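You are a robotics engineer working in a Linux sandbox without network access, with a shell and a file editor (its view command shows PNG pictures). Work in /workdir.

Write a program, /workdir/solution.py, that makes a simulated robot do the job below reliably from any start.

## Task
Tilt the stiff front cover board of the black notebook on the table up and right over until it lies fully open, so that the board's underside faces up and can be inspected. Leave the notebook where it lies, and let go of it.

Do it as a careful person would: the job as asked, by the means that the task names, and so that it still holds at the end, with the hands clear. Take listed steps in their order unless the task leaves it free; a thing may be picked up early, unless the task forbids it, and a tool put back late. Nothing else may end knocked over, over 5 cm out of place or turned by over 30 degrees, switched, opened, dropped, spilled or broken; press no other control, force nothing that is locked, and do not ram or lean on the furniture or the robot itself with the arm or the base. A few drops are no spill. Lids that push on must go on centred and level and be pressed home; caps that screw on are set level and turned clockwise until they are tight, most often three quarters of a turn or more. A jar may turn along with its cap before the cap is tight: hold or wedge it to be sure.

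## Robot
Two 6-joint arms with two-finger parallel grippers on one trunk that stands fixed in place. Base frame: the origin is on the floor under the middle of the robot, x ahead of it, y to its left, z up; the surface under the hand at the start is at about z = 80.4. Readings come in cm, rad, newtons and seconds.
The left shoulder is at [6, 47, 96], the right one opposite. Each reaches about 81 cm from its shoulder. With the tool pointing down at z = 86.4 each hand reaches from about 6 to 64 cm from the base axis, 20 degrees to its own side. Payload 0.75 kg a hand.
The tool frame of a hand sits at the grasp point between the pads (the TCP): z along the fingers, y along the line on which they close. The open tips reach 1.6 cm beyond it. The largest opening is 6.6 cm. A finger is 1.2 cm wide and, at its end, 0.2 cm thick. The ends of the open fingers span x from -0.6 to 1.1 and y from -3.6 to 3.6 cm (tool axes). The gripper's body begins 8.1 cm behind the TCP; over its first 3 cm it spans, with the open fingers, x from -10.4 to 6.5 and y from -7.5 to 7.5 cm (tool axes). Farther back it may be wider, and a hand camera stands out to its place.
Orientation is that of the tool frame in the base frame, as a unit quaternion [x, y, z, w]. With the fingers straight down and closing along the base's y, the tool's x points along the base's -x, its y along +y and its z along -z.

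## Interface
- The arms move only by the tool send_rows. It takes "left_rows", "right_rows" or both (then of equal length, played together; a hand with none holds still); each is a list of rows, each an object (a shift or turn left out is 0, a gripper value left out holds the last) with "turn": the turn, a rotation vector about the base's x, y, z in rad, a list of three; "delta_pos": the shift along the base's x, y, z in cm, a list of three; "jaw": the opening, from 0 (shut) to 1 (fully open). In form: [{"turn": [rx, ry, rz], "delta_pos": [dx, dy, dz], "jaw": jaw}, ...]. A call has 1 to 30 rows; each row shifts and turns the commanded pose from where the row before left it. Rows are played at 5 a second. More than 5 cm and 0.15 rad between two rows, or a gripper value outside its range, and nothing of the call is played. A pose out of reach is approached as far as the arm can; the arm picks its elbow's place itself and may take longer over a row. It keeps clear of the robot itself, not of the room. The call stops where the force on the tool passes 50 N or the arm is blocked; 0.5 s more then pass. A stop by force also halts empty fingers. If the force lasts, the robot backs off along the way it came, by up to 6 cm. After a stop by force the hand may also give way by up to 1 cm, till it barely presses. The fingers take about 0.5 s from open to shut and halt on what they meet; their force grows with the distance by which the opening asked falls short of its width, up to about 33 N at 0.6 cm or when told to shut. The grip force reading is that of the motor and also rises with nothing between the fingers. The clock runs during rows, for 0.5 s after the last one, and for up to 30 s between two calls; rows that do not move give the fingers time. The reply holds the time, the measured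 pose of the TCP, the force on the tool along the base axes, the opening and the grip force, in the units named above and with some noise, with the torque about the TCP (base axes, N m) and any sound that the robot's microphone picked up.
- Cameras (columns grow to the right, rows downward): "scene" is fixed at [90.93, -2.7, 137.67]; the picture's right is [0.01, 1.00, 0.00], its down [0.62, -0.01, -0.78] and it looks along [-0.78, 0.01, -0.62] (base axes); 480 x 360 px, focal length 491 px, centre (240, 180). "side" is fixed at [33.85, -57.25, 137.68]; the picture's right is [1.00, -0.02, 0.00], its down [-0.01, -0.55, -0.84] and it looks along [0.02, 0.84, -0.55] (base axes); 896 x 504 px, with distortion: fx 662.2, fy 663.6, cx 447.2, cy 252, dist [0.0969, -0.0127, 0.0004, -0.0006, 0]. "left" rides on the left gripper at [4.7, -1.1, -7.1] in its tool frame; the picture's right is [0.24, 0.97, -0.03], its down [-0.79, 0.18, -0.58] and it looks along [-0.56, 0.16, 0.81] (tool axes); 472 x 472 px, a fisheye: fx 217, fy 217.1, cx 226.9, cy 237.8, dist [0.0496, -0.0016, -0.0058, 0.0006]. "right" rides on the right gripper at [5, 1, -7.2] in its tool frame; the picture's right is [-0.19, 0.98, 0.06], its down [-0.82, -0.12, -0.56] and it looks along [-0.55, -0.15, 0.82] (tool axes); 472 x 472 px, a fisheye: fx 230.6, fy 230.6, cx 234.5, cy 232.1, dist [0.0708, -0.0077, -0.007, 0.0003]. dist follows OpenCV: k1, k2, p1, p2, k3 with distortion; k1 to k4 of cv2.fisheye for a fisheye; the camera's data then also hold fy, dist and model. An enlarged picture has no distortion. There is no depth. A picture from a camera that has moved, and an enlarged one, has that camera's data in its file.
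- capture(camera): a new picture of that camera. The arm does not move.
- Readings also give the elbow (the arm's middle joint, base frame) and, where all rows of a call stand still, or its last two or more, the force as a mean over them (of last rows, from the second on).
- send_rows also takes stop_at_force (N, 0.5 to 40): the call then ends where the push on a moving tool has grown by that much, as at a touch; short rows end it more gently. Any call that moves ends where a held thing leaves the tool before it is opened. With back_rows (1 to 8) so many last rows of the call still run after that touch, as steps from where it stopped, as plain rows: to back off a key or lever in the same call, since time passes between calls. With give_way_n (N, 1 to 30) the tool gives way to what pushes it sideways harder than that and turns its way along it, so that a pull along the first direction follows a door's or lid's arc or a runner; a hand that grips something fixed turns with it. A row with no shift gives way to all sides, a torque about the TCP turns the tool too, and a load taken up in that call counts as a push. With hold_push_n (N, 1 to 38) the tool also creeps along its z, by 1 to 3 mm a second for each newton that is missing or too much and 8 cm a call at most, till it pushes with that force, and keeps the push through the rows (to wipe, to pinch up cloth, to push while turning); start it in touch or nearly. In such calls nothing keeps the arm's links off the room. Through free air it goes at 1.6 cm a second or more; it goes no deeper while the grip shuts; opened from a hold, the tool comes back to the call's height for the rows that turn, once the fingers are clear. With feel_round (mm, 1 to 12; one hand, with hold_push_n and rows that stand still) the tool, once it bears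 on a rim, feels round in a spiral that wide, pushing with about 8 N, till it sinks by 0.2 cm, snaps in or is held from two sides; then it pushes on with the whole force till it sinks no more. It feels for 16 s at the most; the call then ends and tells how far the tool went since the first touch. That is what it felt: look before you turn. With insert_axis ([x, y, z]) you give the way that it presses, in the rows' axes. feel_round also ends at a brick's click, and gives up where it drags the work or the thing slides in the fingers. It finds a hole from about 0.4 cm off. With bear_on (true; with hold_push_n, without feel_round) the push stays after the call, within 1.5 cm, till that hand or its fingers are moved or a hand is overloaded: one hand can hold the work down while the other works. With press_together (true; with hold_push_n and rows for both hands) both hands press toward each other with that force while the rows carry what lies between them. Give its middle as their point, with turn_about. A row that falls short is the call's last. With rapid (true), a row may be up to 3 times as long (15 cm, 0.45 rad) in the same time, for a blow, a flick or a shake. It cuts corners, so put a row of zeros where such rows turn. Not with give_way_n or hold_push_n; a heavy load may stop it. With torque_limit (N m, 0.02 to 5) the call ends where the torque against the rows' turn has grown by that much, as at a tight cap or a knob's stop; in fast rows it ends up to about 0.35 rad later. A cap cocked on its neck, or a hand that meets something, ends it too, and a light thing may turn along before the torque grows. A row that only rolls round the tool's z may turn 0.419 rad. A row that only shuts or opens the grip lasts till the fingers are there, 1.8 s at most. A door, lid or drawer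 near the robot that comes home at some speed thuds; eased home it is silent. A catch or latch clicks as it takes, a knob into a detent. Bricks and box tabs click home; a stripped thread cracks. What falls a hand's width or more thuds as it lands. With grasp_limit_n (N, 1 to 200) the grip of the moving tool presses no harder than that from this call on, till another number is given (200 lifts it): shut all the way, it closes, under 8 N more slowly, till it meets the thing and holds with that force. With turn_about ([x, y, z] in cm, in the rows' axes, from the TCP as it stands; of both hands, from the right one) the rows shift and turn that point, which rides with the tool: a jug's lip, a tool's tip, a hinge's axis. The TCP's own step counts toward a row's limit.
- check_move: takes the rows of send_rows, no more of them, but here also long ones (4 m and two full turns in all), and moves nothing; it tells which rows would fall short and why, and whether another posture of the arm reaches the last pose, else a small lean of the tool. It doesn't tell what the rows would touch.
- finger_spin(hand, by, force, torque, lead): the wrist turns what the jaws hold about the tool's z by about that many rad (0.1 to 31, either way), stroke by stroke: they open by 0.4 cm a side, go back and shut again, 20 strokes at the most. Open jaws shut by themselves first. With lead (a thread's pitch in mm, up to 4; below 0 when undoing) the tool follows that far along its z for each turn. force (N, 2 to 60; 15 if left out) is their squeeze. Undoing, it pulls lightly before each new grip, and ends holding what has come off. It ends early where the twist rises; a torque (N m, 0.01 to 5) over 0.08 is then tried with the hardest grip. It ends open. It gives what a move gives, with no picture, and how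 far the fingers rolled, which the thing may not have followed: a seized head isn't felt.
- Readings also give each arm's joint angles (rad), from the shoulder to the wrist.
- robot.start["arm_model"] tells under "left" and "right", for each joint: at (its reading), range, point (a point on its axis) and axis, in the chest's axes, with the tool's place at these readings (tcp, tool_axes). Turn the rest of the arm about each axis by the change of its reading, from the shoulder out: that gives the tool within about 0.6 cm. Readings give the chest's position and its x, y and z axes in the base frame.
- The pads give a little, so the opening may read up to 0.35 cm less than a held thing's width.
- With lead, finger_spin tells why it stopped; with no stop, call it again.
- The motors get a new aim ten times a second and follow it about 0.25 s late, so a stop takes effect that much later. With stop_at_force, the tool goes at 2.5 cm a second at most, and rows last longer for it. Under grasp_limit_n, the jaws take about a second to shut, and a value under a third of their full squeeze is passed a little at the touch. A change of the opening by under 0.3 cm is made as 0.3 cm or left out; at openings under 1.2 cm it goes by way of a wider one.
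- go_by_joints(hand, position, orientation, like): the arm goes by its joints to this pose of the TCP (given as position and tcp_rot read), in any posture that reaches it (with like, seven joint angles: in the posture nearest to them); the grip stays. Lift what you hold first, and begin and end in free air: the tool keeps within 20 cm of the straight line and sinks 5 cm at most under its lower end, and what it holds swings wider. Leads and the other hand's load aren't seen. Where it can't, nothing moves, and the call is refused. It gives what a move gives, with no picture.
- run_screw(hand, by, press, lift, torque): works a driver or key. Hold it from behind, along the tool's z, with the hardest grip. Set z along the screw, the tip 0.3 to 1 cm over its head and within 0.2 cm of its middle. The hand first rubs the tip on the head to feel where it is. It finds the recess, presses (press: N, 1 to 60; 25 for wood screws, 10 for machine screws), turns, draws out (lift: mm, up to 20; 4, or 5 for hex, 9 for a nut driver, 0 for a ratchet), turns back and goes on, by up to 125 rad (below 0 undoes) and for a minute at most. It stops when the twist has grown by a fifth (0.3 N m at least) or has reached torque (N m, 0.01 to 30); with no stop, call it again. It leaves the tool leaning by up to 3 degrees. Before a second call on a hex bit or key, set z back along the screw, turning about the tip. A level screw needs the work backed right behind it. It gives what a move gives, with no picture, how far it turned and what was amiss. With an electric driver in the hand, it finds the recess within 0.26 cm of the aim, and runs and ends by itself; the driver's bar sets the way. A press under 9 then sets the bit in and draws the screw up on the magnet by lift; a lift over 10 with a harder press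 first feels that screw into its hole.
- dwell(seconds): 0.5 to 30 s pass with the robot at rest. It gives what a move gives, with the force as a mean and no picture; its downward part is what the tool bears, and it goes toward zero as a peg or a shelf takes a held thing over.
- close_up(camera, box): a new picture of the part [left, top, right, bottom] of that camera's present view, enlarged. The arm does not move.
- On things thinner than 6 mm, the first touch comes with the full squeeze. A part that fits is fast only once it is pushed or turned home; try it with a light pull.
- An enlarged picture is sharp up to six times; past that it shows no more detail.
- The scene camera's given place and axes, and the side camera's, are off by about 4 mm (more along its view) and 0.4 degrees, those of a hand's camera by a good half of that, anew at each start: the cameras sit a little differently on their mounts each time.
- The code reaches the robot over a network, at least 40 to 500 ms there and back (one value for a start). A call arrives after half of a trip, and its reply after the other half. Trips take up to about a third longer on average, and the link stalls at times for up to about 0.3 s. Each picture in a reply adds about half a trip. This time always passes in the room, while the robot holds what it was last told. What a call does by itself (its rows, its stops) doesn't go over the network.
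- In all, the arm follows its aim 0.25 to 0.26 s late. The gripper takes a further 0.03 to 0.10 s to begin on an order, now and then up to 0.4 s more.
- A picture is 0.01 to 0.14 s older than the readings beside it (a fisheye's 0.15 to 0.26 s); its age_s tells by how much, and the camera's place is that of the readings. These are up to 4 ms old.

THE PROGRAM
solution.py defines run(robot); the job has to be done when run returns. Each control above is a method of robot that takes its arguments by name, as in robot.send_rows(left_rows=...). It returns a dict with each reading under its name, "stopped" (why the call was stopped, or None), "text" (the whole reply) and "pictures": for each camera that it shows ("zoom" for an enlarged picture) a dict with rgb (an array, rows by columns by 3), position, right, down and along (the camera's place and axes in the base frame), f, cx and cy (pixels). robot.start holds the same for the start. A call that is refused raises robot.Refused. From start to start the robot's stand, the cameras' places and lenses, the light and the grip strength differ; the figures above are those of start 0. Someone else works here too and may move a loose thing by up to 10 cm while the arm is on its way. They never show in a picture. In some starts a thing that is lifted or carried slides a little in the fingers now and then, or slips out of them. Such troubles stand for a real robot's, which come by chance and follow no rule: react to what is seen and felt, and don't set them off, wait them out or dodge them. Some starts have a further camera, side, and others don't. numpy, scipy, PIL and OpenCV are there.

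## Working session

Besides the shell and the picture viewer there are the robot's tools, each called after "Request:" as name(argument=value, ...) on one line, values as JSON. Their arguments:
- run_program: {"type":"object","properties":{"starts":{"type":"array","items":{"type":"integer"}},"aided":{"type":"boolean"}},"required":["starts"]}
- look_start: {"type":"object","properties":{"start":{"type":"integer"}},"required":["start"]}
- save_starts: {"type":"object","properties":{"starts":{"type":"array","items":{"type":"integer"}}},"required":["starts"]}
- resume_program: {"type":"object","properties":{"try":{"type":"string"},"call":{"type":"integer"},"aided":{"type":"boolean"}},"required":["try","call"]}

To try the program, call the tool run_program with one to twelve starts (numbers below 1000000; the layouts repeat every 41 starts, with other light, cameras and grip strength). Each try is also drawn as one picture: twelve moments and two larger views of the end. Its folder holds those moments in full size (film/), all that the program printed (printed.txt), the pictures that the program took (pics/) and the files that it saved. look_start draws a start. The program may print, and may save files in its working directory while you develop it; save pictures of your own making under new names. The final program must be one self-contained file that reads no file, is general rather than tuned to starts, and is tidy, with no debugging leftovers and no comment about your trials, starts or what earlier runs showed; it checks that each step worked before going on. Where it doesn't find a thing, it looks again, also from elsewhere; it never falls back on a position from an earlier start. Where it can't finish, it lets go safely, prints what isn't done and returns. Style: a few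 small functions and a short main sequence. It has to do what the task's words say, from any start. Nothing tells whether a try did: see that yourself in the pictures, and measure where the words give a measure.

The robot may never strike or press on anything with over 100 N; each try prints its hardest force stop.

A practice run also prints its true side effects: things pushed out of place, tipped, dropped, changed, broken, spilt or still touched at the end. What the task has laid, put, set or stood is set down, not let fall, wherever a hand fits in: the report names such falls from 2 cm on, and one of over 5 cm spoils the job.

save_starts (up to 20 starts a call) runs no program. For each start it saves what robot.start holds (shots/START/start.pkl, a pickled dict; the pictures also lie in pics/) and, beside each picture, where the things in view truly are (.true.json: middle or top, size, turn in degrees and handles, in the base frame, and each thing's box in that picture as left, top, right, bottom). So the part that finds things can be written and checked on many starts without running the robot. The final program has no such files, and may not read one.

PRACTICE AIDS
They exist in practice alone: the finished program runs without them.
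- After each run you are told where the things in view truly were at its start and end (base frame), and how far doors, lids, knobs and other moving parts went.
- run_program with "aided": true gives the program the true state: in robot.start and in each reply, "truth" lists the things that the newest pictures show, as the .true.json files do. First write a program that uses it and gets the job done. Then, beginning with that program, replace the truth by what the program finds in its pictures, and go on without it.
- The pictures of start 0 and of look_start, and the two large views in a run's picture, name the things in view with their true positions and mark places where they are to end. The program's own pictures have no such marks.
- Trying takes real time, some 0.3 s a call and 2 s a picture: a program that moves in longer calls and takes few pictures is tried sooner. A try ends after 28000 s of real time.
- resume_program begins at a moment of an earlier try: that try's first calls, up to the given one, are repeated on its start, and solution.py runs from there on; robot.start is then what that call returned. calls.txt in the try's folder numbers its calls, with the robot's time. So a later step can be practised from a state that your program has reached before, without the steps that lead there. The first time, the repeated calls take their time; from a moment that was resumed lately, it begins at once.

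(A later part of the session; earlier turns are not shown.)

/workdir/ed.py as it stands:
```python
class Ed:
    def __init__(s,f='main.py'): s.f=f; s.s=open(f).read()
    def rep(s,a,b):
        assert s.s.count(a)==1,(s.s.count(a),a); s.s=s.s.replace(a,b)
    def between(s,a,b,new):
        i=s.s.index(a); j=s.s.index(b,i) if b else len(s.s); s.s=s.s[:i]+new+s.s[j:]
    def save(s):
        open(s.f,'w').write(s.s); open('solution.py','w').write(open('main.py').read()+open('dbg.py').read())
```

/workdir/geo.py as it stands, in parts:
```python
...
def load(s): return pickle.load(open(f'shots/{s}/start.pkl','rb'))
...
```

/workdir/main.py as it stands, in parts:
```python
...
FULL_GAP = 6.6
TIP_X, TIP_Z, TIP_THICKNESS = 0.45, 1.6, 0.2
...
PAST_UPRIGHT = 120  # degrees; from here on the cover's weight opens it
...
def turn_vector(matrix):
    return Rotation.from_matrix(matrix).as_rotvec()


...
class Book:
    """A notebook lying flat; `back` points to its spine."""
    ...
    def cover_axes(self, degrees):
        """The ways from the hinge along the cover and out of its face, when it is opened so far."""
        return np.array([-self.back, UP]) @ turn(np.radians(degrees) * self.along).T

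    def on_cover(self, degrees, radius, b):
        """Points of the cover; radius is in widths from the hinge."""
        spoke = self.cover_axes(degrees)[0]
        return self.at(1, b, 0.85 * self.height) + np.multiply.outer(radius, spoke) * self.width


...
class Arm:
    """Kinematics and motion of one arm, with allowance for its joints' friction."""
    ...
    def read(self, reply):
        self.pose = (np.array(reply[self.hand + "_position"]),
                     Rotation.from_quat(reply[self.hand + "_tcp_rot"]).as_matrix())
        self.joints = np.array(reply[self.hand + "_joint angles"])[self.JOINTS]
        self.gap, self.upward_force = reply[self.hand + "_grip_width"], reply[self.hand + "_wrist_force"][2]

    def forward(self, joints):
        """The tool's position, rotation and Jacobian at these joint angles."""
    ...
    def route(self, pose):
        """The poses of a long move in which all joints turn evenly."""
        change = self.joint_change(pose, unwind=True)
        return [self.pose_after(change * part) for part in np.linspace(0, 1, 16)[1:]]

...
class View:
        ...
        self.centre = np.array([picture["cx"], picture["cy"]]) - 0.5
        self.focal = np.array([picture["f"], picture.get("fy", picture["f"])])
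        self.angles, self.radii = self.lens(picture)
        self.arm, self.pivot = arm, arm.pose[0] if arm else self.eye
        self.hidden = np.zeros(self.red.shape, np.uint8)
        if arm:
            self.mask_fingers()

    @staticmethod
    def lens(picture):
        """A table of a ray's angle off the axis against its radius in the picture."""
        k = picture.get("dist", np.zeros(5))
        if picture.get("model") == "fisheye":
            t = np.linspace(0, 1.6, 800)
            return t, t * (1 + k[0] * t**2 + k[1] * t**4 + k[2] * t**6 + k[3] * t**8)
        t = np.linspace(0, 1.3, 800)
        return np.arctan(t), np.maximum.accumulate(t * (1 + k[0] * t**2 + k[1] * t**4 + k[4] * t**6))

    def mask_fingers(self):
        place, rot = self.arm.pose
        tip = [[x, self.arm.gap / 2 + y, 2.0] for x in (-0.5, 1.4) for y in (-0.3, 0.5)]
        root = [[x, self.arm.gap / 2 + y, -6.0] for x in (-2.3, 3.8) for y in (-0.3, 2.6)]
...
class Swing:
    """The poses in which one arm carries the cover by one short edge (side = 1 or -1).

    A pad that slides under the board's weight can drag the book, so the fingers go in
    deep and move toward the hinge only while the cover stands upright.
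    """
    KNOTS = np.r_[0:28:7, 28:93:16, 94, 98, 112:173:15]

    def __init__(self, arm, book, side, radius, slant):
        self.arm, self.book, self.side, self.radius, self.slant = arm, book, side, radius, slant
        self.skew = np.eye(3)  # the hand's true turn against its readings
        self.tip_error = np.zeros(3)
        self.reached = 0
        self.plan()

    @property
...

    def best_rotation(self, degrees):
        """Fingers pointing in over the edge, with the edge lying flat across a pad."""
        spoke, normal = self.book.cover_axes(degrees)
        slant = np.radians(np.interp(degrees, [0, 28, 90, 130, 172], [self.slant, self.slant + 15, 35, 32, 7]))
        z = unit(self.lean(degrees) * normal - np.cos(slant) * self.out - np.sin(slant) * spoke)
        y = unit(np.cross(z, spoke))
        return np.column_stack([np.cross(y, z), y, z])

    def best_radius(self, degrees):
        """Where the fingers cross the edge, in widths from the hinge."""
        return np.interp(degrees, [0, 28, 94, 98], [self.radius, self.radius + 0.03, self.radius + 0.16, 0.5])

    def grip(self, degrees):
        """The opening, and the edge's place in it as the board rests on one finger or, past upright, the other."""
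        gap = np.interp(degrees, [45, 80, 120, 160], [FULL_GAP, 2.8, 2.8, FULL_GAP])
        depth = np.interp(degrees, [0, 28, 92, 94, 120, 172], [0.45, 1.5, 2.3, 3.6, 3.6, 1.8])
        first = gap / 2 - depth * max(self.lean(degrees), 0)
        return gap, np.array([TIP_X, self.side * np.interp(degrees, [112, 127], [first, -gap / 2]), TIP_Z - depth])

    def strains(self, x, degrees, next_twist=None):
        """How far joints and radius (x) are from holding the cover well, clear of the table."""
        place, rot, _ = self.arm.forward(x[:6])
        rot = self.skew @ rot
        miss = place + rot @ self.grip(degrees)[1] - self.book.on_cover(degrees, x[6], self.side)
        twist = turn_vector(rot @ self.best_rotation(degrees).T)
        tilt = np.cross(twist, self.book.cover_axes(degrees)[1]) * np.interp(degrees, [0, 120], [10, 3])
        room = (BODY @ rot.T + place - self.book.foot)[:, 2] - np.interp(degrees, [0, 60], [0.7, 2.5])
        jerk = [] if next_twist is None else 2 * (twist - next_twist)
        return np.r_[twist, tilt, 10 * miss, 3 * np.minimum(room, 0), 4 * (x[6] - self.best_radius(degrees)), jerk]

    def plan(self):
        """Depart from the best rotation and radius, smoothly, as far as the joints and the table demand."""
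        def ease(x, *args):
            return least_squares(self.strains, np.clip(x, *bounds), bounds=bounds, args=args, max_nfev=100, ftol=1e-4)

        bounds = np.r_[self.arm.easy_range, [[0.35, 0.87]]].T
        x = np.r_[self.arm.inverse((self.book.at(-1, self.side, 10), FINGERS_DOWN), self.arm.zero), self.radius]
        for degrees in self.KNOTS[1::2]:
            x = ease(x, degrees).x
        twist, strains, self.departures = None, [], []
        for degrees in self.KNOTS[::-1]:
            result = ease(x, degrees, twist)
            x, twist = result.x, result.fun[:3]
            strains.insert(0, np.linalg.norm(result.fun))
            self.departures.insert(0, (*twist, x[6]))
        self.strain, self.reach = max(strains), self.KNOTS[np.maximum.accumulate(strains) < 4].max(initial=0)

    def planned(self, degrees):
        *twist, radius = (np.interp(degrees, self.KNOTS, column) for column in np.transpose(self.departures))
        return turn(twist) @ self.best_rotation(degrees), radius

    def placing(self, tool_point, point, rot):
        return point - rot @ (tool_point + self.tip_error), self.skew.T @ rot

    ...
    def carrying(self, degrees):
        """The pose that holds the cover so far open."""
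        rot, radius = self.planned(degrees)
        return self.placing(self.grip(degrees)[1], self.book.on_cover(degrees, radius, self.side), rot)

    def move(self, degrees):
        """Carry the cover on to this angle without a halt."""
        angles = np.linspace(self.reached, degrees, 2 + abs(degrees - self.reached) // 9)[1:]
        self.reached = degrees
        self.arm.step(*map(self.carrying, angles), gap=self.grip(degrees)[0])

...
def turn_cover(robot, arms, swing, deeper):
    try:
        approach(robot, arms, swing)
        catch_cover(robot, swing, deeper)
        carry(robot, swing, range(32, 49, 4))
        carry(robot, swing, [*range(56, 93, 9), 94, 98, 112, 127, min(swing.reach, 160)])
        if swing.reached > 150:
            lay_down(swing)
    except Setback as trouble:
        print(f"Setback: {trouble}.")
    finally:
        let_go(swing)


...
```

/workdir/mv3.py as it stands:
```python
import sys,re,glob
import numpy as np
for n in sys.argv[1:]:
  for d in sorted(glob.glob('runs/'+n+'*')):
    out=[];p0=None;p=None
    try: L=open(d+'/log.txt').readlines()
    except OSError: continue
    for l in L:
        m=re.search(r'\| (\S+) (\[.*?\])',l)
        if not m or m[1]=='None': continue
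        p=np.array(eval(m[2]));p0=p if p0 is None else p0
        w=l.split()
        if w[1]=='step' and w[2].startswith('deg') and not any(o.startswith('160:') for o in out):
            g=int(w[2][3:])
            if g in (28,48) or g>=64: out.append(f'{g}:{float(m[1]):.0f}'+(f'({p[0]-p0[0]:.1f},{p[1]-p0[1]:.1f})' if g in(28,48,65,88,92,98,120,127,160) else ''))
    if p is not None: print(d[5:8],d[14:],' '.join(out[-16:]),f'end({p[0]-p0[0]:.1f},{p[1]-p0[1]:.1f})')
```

Request:
run_program(starts=[8231,43,4111,17], aided=true)

```text
start 8231: the program ran to its end; ended at 15 s after 11 calls; force stops 0; side effects: none; picture: runs/038_start8231/film.png
truly, at the start (base frame, cm): notebook cover middle [42.9, -0.3, 83.9], turned to -0.0 degrees (shut 0.0, open 180.0); notebook middle [42.9, -0.3, 83.2], turned 175.0 degrees; jewelry box lid middle [57.0, -35.2, 89.9], turned to -0.0 degrees (shut 0.0, open 102.0); jewelry box middle [57.0, -35.2, 85.9], turned 66.0 degrees; red bangle middle [66.9, 19.1, 83.3], turned 85.0 degrees
truly, at the end (base frame, cm): notebook cover middle [42.9, -0.3, 83.9], turned to -0.0 degrees (shut 0.0, open 180.0); jewelry box lid middle [57.0, -35.2, 89.9], turned to -0.0 degrees (shut 0.0, open 102.0); jewelry box middle [57.0, -35.2, 85.9], turned 66.0 degrees; notebook middle [42.9, -0.3, 83.2], turned 175.0 degrees; red bangle middle [66.9, 19.1, 83.3], turned 85.0 degrees
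truly, parts that move: notebook cover turns from 0 (shut) to 180 (open) degrees: -0 at the start, -0 to -0 on the way, -0 at the end; jewelry box lid turns from 0 (shut) to 102 (open) degrees: -0 at the start, -0 to -0 on the way, -0 at the end
Not done, the cover is not laid open: the rows must be a list of 1 to 30 entries.

start 43: the program ran to its end; ended at 19 s after 11 calls; force stops 0; side effects: none; picture: runs/038_start43/film.png
truly, at the start (base frame, cm): notebook cover middle [40.4, 67.4, 77.7], turned to -0.0 degrees (shut 0.0, open 180.0); jewelry box lid middle [56.4, 37.2, 83.0], turned to -0.0 degrees (shut 0.0, open 102.0); jewelry box middle [56.5, 37.2, 79.3], turned 65.0 degrees; notebook middle [40.4, 67.4, 77.0], turned -179.0 degrees
truly, at the end (base frame, cm): notebook cover middle [40.4, 67.4, 77.7], turned to -0.0 degrees (shut 0.0, open 180.0); jewelry box lid middle [56.4, 37.2, 83.0], turned to -0.0 degrees (shut 0.0, open 102.0); jewelry box middle [56.5, 37.2, 79.3], turned 65.0 degrees
truly, parts that move: notebook cover turns from 0 (shut) to 180 (open) degrees: -0 at the start, -0 to -0 on the way, -0 at the end; jewelry box lid turns from 0 (shut) to 102 (open) degrees: -0 at the start, -0 to -0 on the way, -0 at the end
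Not done, the cover is not laid open: the rows must be a list of 1 to 30 entries.

start 4111: the program ran to its end; ended at 20 s after 11 calls; force stops 0; side effects: none; picture: runs/038_start4111/film.png
truly, at the start (base frame, cm): notebook cover middle [42.9, -7.2, 82.0], turned to -0.0 degrees (shut 0.0, open 180.0); notebook middle [42.9, -7.2, 81.3], turned 173.0 degrees; jewelry box lid middle [55.7, -40.4, 87.7], turned to -0.0 degrees (shut 0.0, open 102.0); right table drawer middle [46.0, -9.7, 69.3], slid to 3.15 (shut 0.0, open 34.2); jewelry box middle [55.7, -40.4, 83.8], turned 45.0 degrees; red bangle middle [67.0, 10.8, 81.3], turned 83.0 degrees
truly, at the end (base frame, cm): notebook cover middle [42.9, -7.2, 82.0], turned to -0.0 degrees (shut 0.0, open 180.0); jewelry box lid middle [55.7, -40.4, 87.7], turned to -0.0 degrees (shut 0.0, open 102.0); jewelry box middle [55.7, -40.4, 83.8], turned 45.0 degrees; notebook middle [42.9, -7.2, 81.3], turned 173.0 degrees
truly, parts that move: notebook cover turns from 0 (shut) to 180 (open) degrees: -0 at the start, -0 to -0 on the way, -0 at the end; jewelry box lid turns from 0 (shut) to 102 (open) degrees: -0 at the start, -0 to -0 on the way, -0 at the end; right table drawer slides from 0 (shut) to 342 (open) mm: 31.5 at the start, 31.5 to 31.5 on the way, 31.5 at the end
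Not done, the cover is not laid open: the rows must be a list of 1 to 30 entries.

start 17: the program ran to its end; ended at 16 s after 11 calls; force stops 0; side effects: none; picture: runs/038_start17/film.png
truly, at the start (base frame, cm): notebook cover middle [33.9, 10.8, 77.5], turned to -0.0 degrees (shut 0.0, open 180.0); jewelry box lid middle [48.1, -19.0, 82.9], turned to -0.0 degrees (shut 0.0, open 102.0); notebook middle [33.9, 10.8, 76.9], turned -180.0 degrees; jewelry box middle [48.1, -19.0, 79.3], turned 59.0 degrees; red bangle middle [54.2, 30.2, 77.0], turned 90.0 degrees; gray sock middle [71.9, 10.5, 77.2], its own corners (two of the hem, then the upper outer ends) [[86.1, -2.1, 77.5], [75.5, 17.8, 77.1], [54.9, 18.4, 77.2], [54.9, 11.4, 77.5]], the middle of its top edge [77.5, 7.8, 76.6], 100% lying open
truly, at the end (base frame, cm): notebook cover middle [33.9, 10.8, 77.5], turned to -0.0 degrees (shut 0.0, open 180.0); jewelry box lid middle [48.1, -19.0, 82.9], turned to -0.0 degrees (shut 0.0, open 102.0); jewelry box middle [48.1, -19.0, 79.3], turned 59.0 degrees; notebook middle [33.9, 10.8, 76.9], turned -180.0 degrees; red bangle middle [54.2, 30.2, 77.0], turned 90.0 degrees
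truly, parts that move: notebook cover turns from 0 (shut) to 180 (open) degrees: -0 at the start, -0 to -0 on the way, -0 at the end; jewelry box lid turns from 0 (shut) to 102 (open) degrees: -0 at the start, -0 to -0 on the way, -0 at the end
Not done, the cover is not laid open: the rows must be a list of 1 to 30 entries.
```

```bash
cd /workdir && sed -i 's/if g in(28,48,88,120,160)/if g in(28,48,65,88,92,98,120,127,160)/' mv3.py && python mv3.py 038; grep -h -E "^(TEXT|SETB|check|plan|cand)" runs/038_*/log.txt | cut -c1-200
```

```text
038 17  end(0.0,0.0)
038 4111  end(0.0,0.0)
038 43  end(0.0,0.0)
038 8231  end(0.0,0.0)
cand left 1 0.19 0.0
cand left -1 2.44 0.011
cand right -1 0.19 0.256
cand left 1 0.86 0.0
cand right 1 3.3 0.075
cand right -1 0.0 0.226
cand left 1 1.49 0.0
cand left -1 0.12 0.241
cand left 1 0.41 0.008
cand right 1 5.88 0.099
cand right -1 0.17 0.177
```

```bash
cd /workdir && python - <<'EOF'
from ed import Ed
e=Ed()
e.rep("poses = arm.route(above) + [","poses = arm.route(above)[::2] + [")
e.save()
EOF
```

```text
(no output)
```

Request:
run_program(starts=[8231,43,4111], aided=true)

```text
start 8231: the program ran to its end; ended at 118 s after 98 calls; force stops 0; side effects: none; picture: runs/039_start8231/film.png
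truly, at the start (base frame, cm): notebook cover middle [42.9, -0.3, 83.9], turned to -0.0 degrees (shut 0.0, open 180.0); notebook middle [42.9, -0.3, 83.2], turned 175.0 degrees; jewelry box lid middle [57.0, -35.2, 89.9], turned to -0.0 degrees (shut 0.0, open 102.0); jewelry box middle [57.0, -35.2, 85.9], turned 66.0 degrees; red bangle middle [66.9, 19.1, 83.3], turned 85.0 degrees
truly, at the end (base frame, cm): notebook cover middle [58.7, -3.8, 83.8], turned to 179.3 degrees (shut 0.0, open 180.0); jewelry box lid middle [57.0, -35.2, 89.9], turned to -0.0 degrees (shut 0.0, open 102.0); jewelry box middle [57.0, -35.2, 85.9], turned 66.0 degrees; notebook middle [42.9, -2.6, 83.2], turned 176.0 degrees; red bangle middle [66.9, 19.1, 83.3], turned 85.0 degrees
truly, parts that move: notebook cover turns from 0 (shut) to 180 (open) degrees: -0 at the start, -0 to 179.3 on the way, 179.3 at the end; jewelry box lid turns from 0 (shut) to 102 (open) degrees: -0 at the start, -0 to -0 on the way, -0 at the end
The cover lies fully open.

start 43: the program ran to its end; ended at 272 s after 168 calls; force stops 0; side effects: none; picture: runs/039_start43/film.png
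truly, at the start (base frame, cm): notebook cover middle [40.4, 67.4, 77.7], turned to -0.0 degrees (shut 0.0, open 180.0); jewelry box lid middle [56.4, 37.2, 83.0], turned to -0.0 degrees (shut 0.0, open 102.0); jewelry box middle [56.5, 37.2, 79.3], turned 65.0 degrees; notebook middle [40.4, 67.4, 77.0], turned -179.0 degrees
truly, at the end (base frame, cm): notebook cover middle [41.9, 64.0, 77.7], turned to -0.0 degrees (shut 0.0, open 180.0); jewelry box lid middle [56.4, 37.2, 83.0], turned to -0.0 degrees (shut 0.0, open 102.0); jewelry box middle [56.5, 37.2, 79.3], turned 65.0 degrees
truly, parts that move: notebook cover turns from 0 (shut) to 180 (open) degrees: -0 at the start, -0 to 61.2 on the way, -0 at the end; jewelry box lid turns from 0 (shut) to 102 (open) degrees: -0 at the start, -0 to -0 on the way, -0 at the end; right table drawer slides from 0 (shut) to 320 (open) mm: 0 at the start, 0 to 0 on the way, 0 at the end
Setback: the cover did not come along with the fingers.
Setback: the cover did not come along with the fingers.
Not done, the cover is not laid open: another try would push the notebook out of place.

start 4111: the program ran to its end; ended at 158 s after 104 calls; force stops 0; side effects: none; picture: runs/039_start4111/film.png
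truly, at the start (base frame, cm): notebook cover middle [42.9, -7.2, 82.0], turned to -0.0 degrees (shut 0.0, open 180.0); notebook middle [42.9, -7.2, 81.3], turned 173.0 degrees; jewelry box lid middle [55.7, -40.4, 87.7], turned to -0.0 degrees (shut 0.0, open 102.0); right table drawer middle [46.0, -9.7, 69.3], slid to 3.15 (shut 0.0, open 34.2); jewelry box middle [55.7, -40.4, 83.8], turned 45.0 degrees; red bangle middle [67.0, 10.8, 81.3], turned 83.0 degrees
truly, at the end (base frame, cm): notebook cover middle [59.3, -10.8, 81.8], turned to 179.9 degrees (shut 0.0, open 180.0); jewelry box lid middle [55.7, -40.4, 87.7], turned to -0.0 degrees (shut 0.0, open 102.0); notebook middle [42.1, -9.5, 81.3], turned 176.0 degrees; jewelry box middle [55.7, -40.4, 83.8], turned 45.0 degrees
truly, parts that move: notebook cover turns from 0 (shut) to 180 (open) degrees: -0 at the start, -0 to 179.9 on the way, 179.9 at the end; jewelry box lid turns from 0 (shut) to 102 (open) degrees: -0 at the start, -0 to -0 on the way, -0 at the end; right table drawer slides from 0 (shut) to 342 (open) mm: 31.5 at the start, 31.5 to 31.5 on the way, 31.5 at the end
The cover lies fully open.
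```

```bash
cd /workdir && python mv3.py 039; grep -h -E "^(TEXT|SETB|check|plan)" runs/039_*/log.txt | cut -c1-200
```

```text
039 4111 28:25(-0.1,-1.3) 48:45(0.4,-1.6) 65:60(0.4,-1.6) 74:70 83:79 92:88(0.4,-1.6) 94:90 98:111(0.4,-1.6) 112:129 127:132(-0.4,-1.9) 160:170(-0.5,-1.8) end(-0.7,-2.0)
039 43 28:24(0.5,-1.6) 48:45(0.6,-1.7) 65:61(0.7,-1.7) 74:-0 83:-0 92:-0(0.7,-1.7) 94:-0 98:-0(0.7,-1.7) 112:-0 127:-0(0.7,-1.7) 160:-0(0.7,-1.7) end(1.5,-3.6)
039 8231 28:27(0.0,-1.1) 48:47(0.1,-1.2) 65:61(0.4,-1.5) 74:69 83:77 92:86(0.6,-1.5) 94:88 98:90(0.6,-1.5) 112:129 127:131(-0.1,-2.1) 160:179(0.1,-2.2) end(0.1,-2.2)
check every row is in reach
plan left 1 0.86 0 [0.7  0.71 0.72 0.72 0.73 0.76 0.79 0.82 0.86 0.86 0.5  0.5  0.49 0.48 0.47 0.42]
check every row is in reach
plan left 1 1.49 0 [0.7  0.72 0.73 0.74 0.74 0.76 0.79 0.82 0.84 0.85 0.5  0.49 0.48 0.46 0.46 0.47]
SETBACK the cover did not come along with the fingers
check every row is in reach
plan left 1 1.37 0 [0.7  0.71 0.73 0.73 0.74 0.76 0.79 0.82 0.85 0.85 0.5  0.49 0.48 0.46 0.46 0.47]
SETBACK the cover did not come along with the fingers
SETBACK another try would push the notebook out of place
check every row is in reach
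plan left 1 0.41 0 [0.7  0.71 0.73 0.73 0.73 0.76 0.79 0.82 0.86 0.86 0.5  0.5  0.5  0.5  0.5  0.47]
```

```bash
cd /workdir && cat > t22.py <<'EOF'
import pickle,sys,importlib,numpy as np,types
np.set_printoptions(precision=2,suppress=True,linewidth=200)
for mod in sys.argv[1:]:
  M=importlib.import_module(mod)
  for s,v in ((43,[40.4,67.4,76.4,0.01,15.9,1.36]),(11,[42.9,-7.2,80.7,-0.117,16.9,1.36]),(1,[31.5,-0.1,72,0.12,14.3,1.36])):
    r=types.SimpleNamespace(start=pickle.load(open(f'shots/{s}/start.pkl','rb')))
    arm=M.Arm(r,'left');b=M.Book(*v);sw=M.Swing(arm,b,1,0.7,0)
    rows=[]
    for d in sw.KNOTS:
        p,R=sw.carrying(d);gap,pt=sw.grip(d)
        y=gap/2 if d<115 else -gap/2
        tip=p+R@[M.TIP_X,y,M.TIP_Z]-b.on_cover(d,0,1)
        sp,n=b.cover_axes(d)
        rows.append((d,tip@sp/b.width,-tip@sw.out,tip@n,np.degrees(np.arcsin(R[:,2]@n)),np.degrees(np.arctan2(-R[:,2]@sp,-R[:,2]@sw.out))))
    print(mod,s,'strain',round(sw.strain,2),sw.reach)
    for name,c in zip(('deg','tip r','inward','normal','lean','slant'),np.transpose(rows)): print(f'{name:7s}',' '.join(f'{x:6.2f}' if abs(c).max()<9 else f'{x:6.0f}' for x in c))
EOF
python t22.py final_v2; python t22.py main | head -7
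```

```text
final_v2 43 strain 1.46 172
deg          0      7     14     21     28     44     60     76     92    108    124    140    156    172
tip r     0.70   0.70   0.70   0.70   0.71   0.71   0.72   0.72   0.51   0.35   0.44   0.49   0.50   0.51
inward    0.40   0.66   0.92   1.17   1.43   2.02   2.43   2.69   2.47   3.47   2.36   1.96   1.50   1.03
normal   -0.18  -0.21  -0.17  -0.04  -0.01  -0.01  -0.01   0.01   0.02  -0.65   1.96   1.77   1.44   1.17
lean       -24    -17     -9     -2      6      6      7      8     12     25     39     42     41     43
slant       15     21     25     27     28     26     33     41     48     41     16    -10    -24    -34
final_v2 11 strain 0.82 172
deg          0      7     14     21     28     44     60     76     92    108    124    140    156    172
tip r     0.70   0.71   0.71   0.71   0.71   0.73   0.75   0.77   0.58   0.41   0.43   0.45   0.47   0.44
inward    0.41   0.71   1.01   1.29   1.57   2.14   2.67   3.16   3.11   3.61   2.76   2.35   1.86   1.39
normal   -0.18  -0.21  -0.16  -0.03   0.00   0.00   0.00   0.01  -0.18  -1.63   0.82   1.09   1.14   0.96
lean       -24    -16     -9     -1      6      7      7      8      9     12     15     24     32     34
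slant       -1      3      7     10     14     18     23     27     30     28     24     14      2    -10
final_v2 1 strain 0.26 172
deg          0      7     14     21     28     44     60     76     92    108    124    140    156    172
tip r     0.70   0.71   0.73   0.73   0.72   0.72   0.73   0.74   0.54   0.37   0.39   0.42   0.46   0.49
inward    0.41   0.69   0.97   1.26   1.54   2.11   2.62   3.06   2.97   3.41   2.57   2.21   1.79   1.29
normal   -0.18  -0.22  -0.18  -0.05  -0.01   0.00   0.00   0.00  -0.20  -1.68   0.75   1.01   1.13   1.09
lean       -24    -17    -10     -2      6      7      7      8      8     11     14     22     31     40
slant        6     11     16     17     18     20     25     30     35     34     32     26     17      7
main 43 strain 1.63 172
deg          0      7     14     21     28     44     60     76     92     94     98    112    127    142    157    172
tip r     0.70   0.70   0.70   0.70   0.70   0.71   0.72   0.73   0.72   0.66   0.32   0.35   0.45   0.49   0.50   0.51
inward    0.40   0.64   0.87   1.10   1.33   1.47   1.49   1.41   1.25   2.07   2.25   2.60   2.48   2.05   1.59   1.09
normal   -0.18  -0.21  -0.16  -0.04  -0.01  -0.01  -0.01  -0.01   0.09   0.20   0.37   1.35   2.21   1.90   1.53   1.23
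lean       -24    -17     -9     -2      6      6      7      7     11     12     15     33     41     42     41     43
slant       15     21     25     27     28     31     39     49     58     56     53     43     11    -13    -24    -34
```

```bash
cd /workdir && python - <<'EOF'
from ed import Ed
e=Ed()
e.rep('''    A pad that slides under the board's weight can drag the book, so the fingers go in
    deep and move toward the hinge only while the cover stands upright.
    """
    KNOTS = np.r_[0:28:7, 28:93:16, 94, 98, 112:173:15]
''','''    A pad that slides under the board's weight drags the book least when it moves away from the hinge.
    So the fingertip goes that way as it works inward, and back only while the cover stands upright.
    """
    KNOTS = np.r_[0:28:7, 28:93:16, 96, 112:173:15]
''')
e.between('''    def best_radius(''','''        twist = turn_vector(rot @ self.best_rotation''','''    def best_radius(self, degrees):
        """The fingertip's distance from the hinge, in widths."""
        return np.interp(degrees, [28, 92, 96, 172], [self.radius, self.radius + 0.18, 0.42, 0.48])

    def hold(self, degrees, rot, radius):
        """The fingertip that bears the board, past upright the other one: in the tool's frame and at the cover."""
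        finger = np.interp(degrees, [112, 127], [1, -1])
        depth = np.interp(degrees, [0, 28, 92, 96, 120, 172], [0.42, 1.5, 2.7, 3.0, 3.0, 1.4])
        normal = self.book.cover_axes(degrees)[1]
        slope = rot[:, 2] @ normal / max(-rot[:, 2] @ self.out, 0.3)
        inward = finger * min(finger * slope, 0) * normal - self.out  # off the face if the edge rests on the pad
        return (np.array([TIP_X, self.side * finger * self.gap(degrees) / 2, TIP_Z]),
                self.book.on_cover(degrees, radius, self.side) + depth * inward)

    def strains(self, x, degrees, next_twist=None):
        """How far joints and radius (x) are from holding the cover well, clear of the table."""
        place, rot, _ = self.arm.forward(x[:6])
        rot = self.skew @ rot
        tip, point = self.hold(degrees, rot, x[6])
        miss = place + rot @ tip - point
''')
e.rep('''    def best_rotation(self, degrees):''','''    @staticmethod
    def gap(degrees):
        """The opening; narrow while the cover tips over from one finger to the other."""
        return np.interp(degrees, [45, 80, 104, 160], [FULL_GAP, 2.8, 2.8, FULL_GAP])

    def best_rotation(self, degrees):''')
e.rep("[[0.35, 0.87]]","[[0.3, 0.9]]")
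e.rep("return self.placing(self.grip(degrees)[1], self.book.on_cover(degrees, radius, self.side), rot)","return self.placing(*self.hold(degrees, rot, radius), rot)")
e.rep("gap=self.grip(degrees)[0])","gap=self.gap(degrees))")
e.rep("94, 98, 112, 127,","96, 104, 112, 127,")
e.save()
s=open('t22.py').read().replace("gap,pt=sw.grip(d)","gap=sw.gap(d)");open('t22.py','w').write(s)
EOF
python t22.py main
```

```text
main 43 strain 1.48 172
deg          0      7     14     21     28     44     60     76     92     96    112    127    142    157    172
tip r     0.70   0.71   0.71   0.71   0.72   0.75   0.79   0.84   0.86   0.42   0.42   0.42   0.42   0.43   0.45
inward    0.42   0.69   0.96   1.23   1.50   1.80   2.10   2.40   2.70   3.00   3.00   2.78   2.32   1.86   1.40
normal   -0.19  -0.22  -0.17  -0.04  -0.00   0.00   0.00   0.00  -0.00   0.00   0.00   2.35   2.07   1.73   1.52
lean       -24    -17     -9     -2      6      6      7      7     11     13     31     40     41     41     43
slant       15     21     24     26     27     29     36     45     53     48     41     13    -11    -22    -31
main 11 strain 0.78 172
deg          0      7     14     21     28     44     60     76     92     96    112    127    142    157    172
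tip r     0.70   0.70   0.70   0.70   0.70   0.75   0.79   0.84   0.88   0.42   0.43   0.44   0.44   0.45   0.42
inward    0.42   0.69   0.96   1.23   1.50   1.80   2.10   2.40   2.70   3.00   3.00   2.78   2.32   1.86   1.40
normal   -0.19  -0.20  -0.15  -0.03   0.00  -0.00  -0.00   0.00   0.00   0.00  -0.00   0.92   1.12   1.15   0.98
lean       -24    -16     -9     -1      6      7      7      8      8      9     13     17     25     32     35
slant       -0      3      7     10     14     18     23     27     31     29     26     23     13      3     -9
main 1 strain 0.25 172
deg          0      7     14     21     28     44     60     76     92     96    112    127    142    157    172
tip r     0.70   0.71   0.73   0.73   0.72   0.75   0.79   0.83   0.88   0.42   0.43   0.44   0.46   0.47   0.48
inward    0.42   0.69   0.96   1.23   1.50   1.80   2.10   2.40   2.70   3.00   3.00   2.78   2.32   1.86   1.40
normal   -0.19  -0.22  -0.17  -0.05  -0.00   0.00  -0.00   0.00   0.00   0.00   0.00   0.89   1.11   1.20   1.18
lean       -24    -17    -10     -2      6      7      7      8      8      9     12     15     23     32     40
slant        6     11     16     17     17     20     25     30     35     35     33     32     25     16      7
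```

Request:
run_program(starts=[8231,43,4111,17], aided=true)

```text
start 8231: the program ran to its end; ended at 121 s after 99 calls; force stops 0; side effects: none; picture: runs/040_start8231/film.png
truly, at the start (base frame, cm): notebook cover middle [42.9, -0.3, 83.9], turned to -0.0 degrees (shut 0.0, open 180.0); notebook middle [42.9, -0.3, 83.2], turned 175.0 degrees; jewelry box lid middle [57.0, -35.2, 89.9], turned to -0.0 degrees (shut 0.0, open 102.0); jewelry box middle [57.0, -35.2, 85.9], turned 66.0 degrees; red bangle middle [66.9, 19.1, 83.3], turned 85.0 degrees
truly, at the end (base frame, cm): notebook cover middle [57.1, -3.2, 83.7], turned to 180.0 degrees (shut 0.0, open 180.0); jewelry box lid middle [57.0, -35.2, 89.9], turned to -0.0 degrees (shut 0.0, open 102.0); jewelry box middle [57.0, -35.2, 85.9], turned 66.0 degrees; notebook middle [41.3, -3.4, 83.2], turned -179.0 degrees; red bangle middle [66.9, 19.1, 83.3], turned 85.0 degrees
truly, parts that move: notebook cover turns from 0 (shut) to 180 (open) degrees: -0 at the start, -0 to 180 on the way, 180 at the end; jewelry box lid turns from 0 (shut) to 102 (open) degrees: -0 at the start, -0 to -0 on the way, -0 at the end
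The cover lies fully open.

start 43: the program ran to its end; ended at 166 s after 104 calls; force stops 0; side effects: none; picture: runs/040_start43/film.png
truly, at the start (base frame, cm): notebook cover middle [40.4, 67.4, 77.7], turned to -0.0 degrees (shut 0.0, open 180.0); jewelry box lid middle [56.4, 37.2, 83.0], turned to -0.0 degrees (shut 0.0, open 102.0); jewelry box middle [56.5, 37.2, 79.3], turned 65.0 degrees; notebook middle [40.4, 67.4, 77.0], turned -179.0 degrees
truly, at the end (base frame, cm): notebook cover middle [55.8, 65.8, 77.5], turned to 179.9 degrees (shut 0.0, open 180.0); jewelry box lid middle [56.4, 37.2, 83.0], turned to -0.0 degrees (shut 0.0, open 102.0); jewelry box middle [56.5, 37.2, 79.3], turned 65.0 degrees
truly, parts that move: notebook cover turns from 0 (shut) to 180 (open) degrees: -0 at the start, -0 to 180 on the way, 179.9 at the end; jewelry box lid turns from 0 (shut) to 102 (open) degrees: -0 at the start, -0 to -0 on the way, -0 at the end; right table drawer slides from 0 (shut) to 320 (open) mm: 0 at the start, 0 to 0 on the way, 0 at the end
The cover lies fully open.

start 4111: the program ran to its end; ended at 165 s after 107 calls; force stops 0; side effects: none; picture: runs/040_start4111/film.png
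truly, at the start (base frame, cm): notebook cover middle [42.9, -7.2, 82.0], turned to -0.0 degrees (shut 0.0, open 180.0); notebook middle [42.9, -7.2, 81.3], turned 173.0 degrees; jewelry box lid middle [55.7, -40.4, 87.7], turned to -0.0 degrees (shut 0.0, open 102.0); right table drawer middle [46.0, -9.7, 69.3], slid to 3.15 (shut 0.0, open 34.2); jewelry box middle [55.7, -40.4, 83.8], turned 45.0 degrees; red bangle middle [67.0, 10.8, 81.3], turned 83.0 degrees
truly, at the end (base frame, cm): notebook cover middle [59.1, -10.9, 81.8], turned to 179.9 degrees (shut 0.0, open 180.0); jewelry box lid middle [55.7, -40.4, 87.7], turned to -0.0 degrees (shut 0.0, open 102.0); notebook middle [41.9, -9.9, 81.3], turned 177.0 degrees; jewelry box middle [55.7, -40.4, 83.8], turned 45.0 degrees
truly, parts that move: notebook cover turns from 0 (shut) to 180 (open) degrees: -0 at the start, -0 to 180 on the way, 179.9 at the end; jewelry box lid turns from 0 (shut) to 102 (open) degrees: -0 at the start, -0 to -0 on the way, -0 at the end; right table drawer slides from 0 (shut) to 342 (open) mm: 31.5 at the start, 31.5 to 31.5 on the way, 31.5 at the end
The cover lies fully open.

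start 17: the program ran to its end; ended at 115 s after 86 calls; force stops 0; side effects: none; picture: runs/040_start17/film.png
truly, at the start (base frame, cm): notebook cover middle [33.9, 10.8, 77.5], turned to -0.0 degrees (shut 0.0, open 180.0); jewelry box lid middle [48.1, -19.0, 82.9], turned to -0.0 degrees (shut 0.0, open 102.0); notebook middle [33.9, 10.8, 76.9], turned -180.0 degrees; jewelry box middle [48.1, -19.0, 79.3], turned 59.0 degrees; red bangle middle [54.2, 30.2, 77.0], turned 90.0 degrees; gray sock middle [71.9, 10.5, 77.2], its own corners (two of the hem, then the upper outer ends) [[86.1, -2.1, 77.5], [75.5, 17.8, 77.1], [54.9, 18.4, 77.2], [54.9, 11.4, 77.5]], the middle of its top edge [77.5, 7.8, 76.6], 100% lying open
truly, at the end (base frame, cm): notebook cover middle [48.4, 10.4, 77.4], turned to 179.6 degrees (shut 0.0, open 180.0); jewelry box lid middle [48.1, -19.0, 82.9], turned to -0.0 degrees (shut 0.0, open 102.0); jewelry box middle [48.1, -19.0, 79.3], turned 59.0 degrees; notebook middle [33.4, 9.5, 76.9], turned -177.0 degrees; red bangle middle [54.2, 30.2, 77.0], turned 90.0 degrees
truly, parts that move: notebook cover turns from 0 (shut) to 180 (open) degrees: -0 at the start, -0 to 179.6 on the way, 179.6 at the end; jewelry box lid turns from 0 (shut) to 102 (open) degrees: -0 at the start, -0 to -0 on the way, -0 at the end
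The cover lies fully open.
```

```bash
cd /workdir && cp main.py main_v9.py; python mv3.py 040; grep -h -E "^(TEXT|SETB)" runs/040_*/log.txt | cut -c1-200
```

```text
040 17 28:27(0.1,-0.7) 48:46(0.2,-0.8) 65:64(0.2,-0.8) 74:72 83:82 92:90(0.2,-0.8) 96:94 104:117 112:128 127:127(-0.2,-1.3) 160:161(-0.4,-1.2) end(-0.5,-0.9)
040 4111 28:25(0.0,-1.5) 48:46(0.3,-1.7) 65:62(0.4,-1.7) 74:71 83:80 92:90(0.4,-1.7) 96:90 104:117 112:131 127:133(-0.4,-2.1) 160:176(-0.9,-2.0) end(-0.9,-2.2)
040 43 28:28(0.1,-1.1) 48:48(0.3,-1.3) 65:65(0.3,-1.3) 74:74 83:82 92:92(0.3,-1.3) 96:111 104:121 112:180 127:180(-0.5,-2.0) 160:180(-0.5,-2.0) end(-0.5,-2.0)
040 8231 28:27(0.0,-1.1) 48:48(-0.1,-1.4) 65:65(0.1,-1.5) 74:73 83:82 92:91(0.1,-1.5) 96:118 104:130 112:139 127:141(-1.5,-2.3) 160:168(-1.5,-2.2) end(-1.5,-2.3)
```

```bash
cd /workdir && python - <<'EOF'
from ed import Ed
e=Ed()
e.rep("KNOTS = np.r_[0:28:7, 28:93:16, 96, 112:173:15]","KNOTS = np.r_[0:28:7, 28:89:15, 100, 112:173:15]")
e.between('''    @staticmethod
    def gap(degrees):''','''    def best_rotation''','')
e.between('''    def best_radius(''','''    def strains(''','''    def best_radius(self, degrees):
        """The fingertip's distance from the hinge, in widths."""
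        return np.interp(degrees, [28, 88, 100, 172], [self.radius, self.radius + 0.18, 0.42, 0.48])

    def hold(self, degrees, rot, radius):
        """The bearing fingertip (past upright the other one) in the tool's frame, its place, and the opening."""
        finger = np.interp(degrees, [88, 100], [1, -1])
        depth = np.interp(degrees, [0, 28, 88, 100, 120, 172], [0.42, 1.5, 2.7, 3.0, 3.0, 1.4])
        normal = self.book.cover_axes(degrees)[1]
        climb = depth * rot[:, 2] @ normal / max(-rot[:, 2] @ self.out, 0.3)  # of a finger, from the edge to its tip
        loose = 1.3 + abs(climb) + 2 * abs(rot[:, 0] @ normal)
        gap = min(np.interp(degrees, [45, 80, 120, 160], [FULL_GAP, loose, loose, FULL_GAP]), FULL_GAP)
        point = self.book.on_cover(degrees, radius, self.side) - depth * self.out
        return [TIP_X, self.side * finger * gap / 2, TIP_Z], point + finger * min(finger * climb, 0) * normal, gap

''')
e.rep("tip, point = self.hold(degrees, rot, x[6])","tip, point, _ = self.hold(degrees, rot, x[6])")
e.rep("return self.placing(*self.hold(degrees, rot, radius), rot)","return self.placing(*self.hold(degrees, rot, radius)[:2], rot)")
e.rep("gap=self.gap(degrees))","gap=self.hold(degrees, *self.planned(degrees))[2])")
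e.rep("[*range(56, 93, 9), 96, 104, 112, 127,","[*range(56, 89, 8), 100, 112, PAST_UPRIGHT,")
e.save()
s=open('t22.py').read().replace("gap=sw.gap(d)","gap=sw.hold(d,*sw.planned(d))[2]").replace("d<115","d<95").replace("rows.append((d,","rows.append((d,gap,").replace("('deg',","('deg','gap',");open('t22.py','w').write(s)
EOF
sed -i 's/(28,48,65,88,92,98,120,127,160)/(28,48,88,100,120,160)/; s/ or g>=64/ or g>=88/' mv3.py; time python t22.py main | grep -E "^(main|gap|tip|lean)"
```

```text
main 43 strain 1.43 172
gap       6.60   6.60   6.60   6.60   6.60   6.60   4.78   2.79   2.13   2.66   3.59   4.44   5.24   6.34   6.60
tip r     0.70   0.71   0.71   0.71   0.72   0.75   0.79   0.83   0.87   0.42   0.43   0.42   0.42   0.43   0.45
lean       -24    -17     -9     -2      6      6      7      7      9     15     27     39     41     41     43
main 11 strain 0.78 172
gap       6.60   6.60   6.60   6.60   6.60   6.60   4.78   2.76   1.94   2.14   2.33   3.25   4.84   6.30   6.60
tip r     0.70   0.70   0.70   0.70   0.70   0.75   0.79   0.84   0.88   0.42   0.43   0.43   0.44   0.45   0.42
lean       -24    -16     -9     -1      6      7      7      8      8     10     13     18     25     32     35
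main 1 strain 0.25 172
gap       6.60   6.60   6.60   6.60   6.60   6.60   4.78   2.76   1.94   2.15   2.31   3.22   4.86   6.31   6.60
tip r     0.70   0.71   0.73   0.73   0.72   0.74   0.79   0.83   0.88   0.42   0.43   0.44   0.45   0.47   0.48
lean       -24    -17    -10     -2      6      6      7      7      8     10     12     15     23     32     40
real	0m4.091s
user	0m4.233s
sys	0m0.056s
```

Request:
run_program(starts=[8231,43,4111,166], aided=true)

```text
start 8231: the program ran to its end; ended at 119 s after 98 calls; force stops 0; side effects: none; picture: runs/041_start8231/film.png
truly, at the start (base frame, cm): notebook cover middle [42.9, -0.3, 83.9], turned to -0.0 degrees (shut 0.0, open 180.0); notebook middle [42.9, -0.3, 83.2], turned 175.0 degrees; jewelry box lid middle [57.0, -35.2, 89.9], turned to -0.0 degrees (shut 0.0, open 102.0); jewelry box middle [57.0, -35.2, 85.9], turned 66.0 degrees; red bangle middle [66.9, 19.1, 83.3], turned 85.0 degrees
truly, at the end (base frame, cm): notebook cover middle [58.5, 2.1, 83.8], turned to 179.5 degrees (shut 0.0, open 180.0); jewelry box lid middle [57.0, -35.2, 89.9], turned to -0.0 degrees (shut 0.0, open 102.0); jewelry box middle [57.0, -35.2, 85.9], turned 66.0 degrees; notebook middle [42.9, -0.1, 83.2], turned -172.0 degrees; red bangle middle [66.9, 19.1, 83.3], turned 85.0 degrees
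truly, parts that move: notebook cover turns from 0 (shut) to 180 (open) degrees: -0 at the start, -0 to 179.8 on the way, 179.5 at the end; jewelry box lid turns from 0 (shut) to 102 (open) degrees: -0 at the start, -0 to -0 on the way, -0 at the end
The cover lies fully open.

start 43: the program ran to its end; ended at 164 s after 102 calls; force stops 0; side effects: none; picture: runs/041_start43/film.png
truly, at the start (base frame, cm): notebook cover middle [40.4, 67.4, 77.7], turned to -0.0 degrees (shut 0.0, open 180.0); jewelry box lid middle [56.4, 37.2, 83.0], turned to -0.0 degrees (shut 0.0, open 102.0); jewelry box middle [56.5, 37.2, 79.3], turned 65.0 degrees; notebook middle [40.4, 67.4, 77.0], turned -179.0 degrees
truly, at the end (base frame, cm): notebook cover middle [55.8, 65.2, 77.5], turned to 179.9 degrees (shut 0.0, open 180.0); jewelry box lid middle [56.4, 37.2, 83.0], turned to -0.0 degrees (shut 0.0, open 102.0); jewelry box middle [56.5, 37.2, 79.3], turned 65.0 degrees
truly, parts that move: notebook cover turns from 0 (shut) to 180 (open) degrees: -0 at the start, -0 to 179.9 on the way, 179.9 at the end; jewelry box lid turns from 0 (shut) to 102 (open) degrees: -0 at the start, -0 to -0 on the way, -0 at the end; right table drawer slides from 0 (shut) to 320 (open) mm: 0 at the start, 0 to 0 on the way, 0 at the end
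The cover lies fully open.

start 4111: the program ran to its end; ended at 157 s after 103 calls; force stops 0; side effects: none; picture: runs/041_start4111/film.png
truly, at the start (base frame, cm): notebook cover middle [42.9, -7.2, 82.0], turned to -0.0 degrees (shut 0.0, open 180.0); notebook middle [42.9, -7.2, 81.3], turned 173.0 degrees; jewelry box lid middle [55.7, -40.4, 87.7], turned to -0.0 degrees (shut 0.0, open 102.0); right table drawer middle [46.0, -9.7, 69.3], slid to 3.15 (shut 0.0, open 34.2); jewelry box middle [55.7, -40.4, 83.8], turned 45.0 degrees; red bangle middle [67.0, 10.8, 81.3], turned 83.0 degrees
truly, at the end (base frame, cm): notebook cover middle [59.0, -10.3, 81.8], turned to 179.9 degrees (shut 0.0, open 180.0); jewelry box lid middle [55.7, -40.4, 87.7], turned to -0.0 degrees (shut 0.0, open 102.0); notebook middle [41.9, -9.5, 81.3], turned 177.0 degrees; jewelry box middle [55.7, -40.4, 83.8], turned 45.0 degrees
truly, parts that move: notebook cover turns from 0 (shut) to 180 (open) degrees: -0 at the start, -0 to 179.9 on the way, 179.9 at the end; jewelry box lid turns from 0 (shut) to 102 (open) degrees: -0 at the start, -0 to -0 on the way, -0 at the end; right table drawer slides from 0 (shut) to 342 (open) mm: 31.5 at the start, 31.5 to 31.5 on the way, 31.5 at the end
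The cover lies fully open.

start 166: the program ran to its end; ended at 161 s after 111 calls; force stops 0; side effects: none; picture: runs/041_start166/film.png
truly, at the start (base frame, cm): notebook cover middle [40.4, 67.4, 77.7], turned to -0.0 degrees (shut 0.0, open 180.0); jewelry box lid middle [56.4, 37.2, 83.0], turned to -0.0 degrees (shut 0.0, open 102.0); jewelry box middle [56.4, 37.2, 79.3], turned 65.0 degrees; notebook middle [40.4, 67.4, 77.0], turned -179.0 degrees
truly, at the end (base frame, cm): notebook cover middle [55.0, 66.2, 77.5], turned to 179.9 degrees (shut 0.0, open 180.0); jewelry box lid middle [56.4, 37.2, 83.0], turned to -0.0 degrees (shut 0.0, open 102.0); jewelry box middle [56.4, 37.2, 79.3], turned 65.0 degrees
truly, parts that move: notebook cover turns from 0 (shut) to 180 (open) degrees: -0 at the start, -0 to 179.9 on the way, 179.9 at the end; jewelry box lid turns from 0 (shut) to 102 (open) degrees: -0 at the start, -0 to -0 on the way, -0 at the end; right table drawer slides from 0 (shut) to 320 (open) mm: 0 at the start, 0 to 0 on the way, 0 at the end
The cover lies fully open.
```

```bash
cd /workdir && python mv3.py 041; grep -h -E "^(TEXT|SETB)" runs/041_*/log.txt | cut -c1-200
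```

```text
041 166 28:25(0.0,-0.3) 48:47(0.0,-0.3) 88:89(0.0,-0.3) 100:90(0.0,-0.3) 112:114 120:123(0.0,-0.4) 160:170(-1.2,-1.0) end(-1.3,-1.6)
041 4111 28:25(0.0,-1.4) 48:45(0.3,-1.6) 88:85(0.4,-1.5) 100:83(0.4,-1.5) 112:110 120:117(0.2,-1.5) 160:169(-0.4,-1.4) end(-0.9,-1.7)
041 43 28:25(0.3,-1.6) 48:46(0.6,-1.8) 88:86(0.6,-1.8) 100:87(0.6,-1.8) 112:114 120:132(0.1,-2.1) 160:180(-0.5,-2.6) end(-0.5,-2.6)
041 8231 28:27(0.1,-1.2) 48:48(-0.2,-1.4) 88:88(-0.1,-1.5) 100:90(-0.1,-1.5) 112:117 120:126(-0.3,-1.5) 160:164(-0.4,-1.4) end(0.0,2.0)
```

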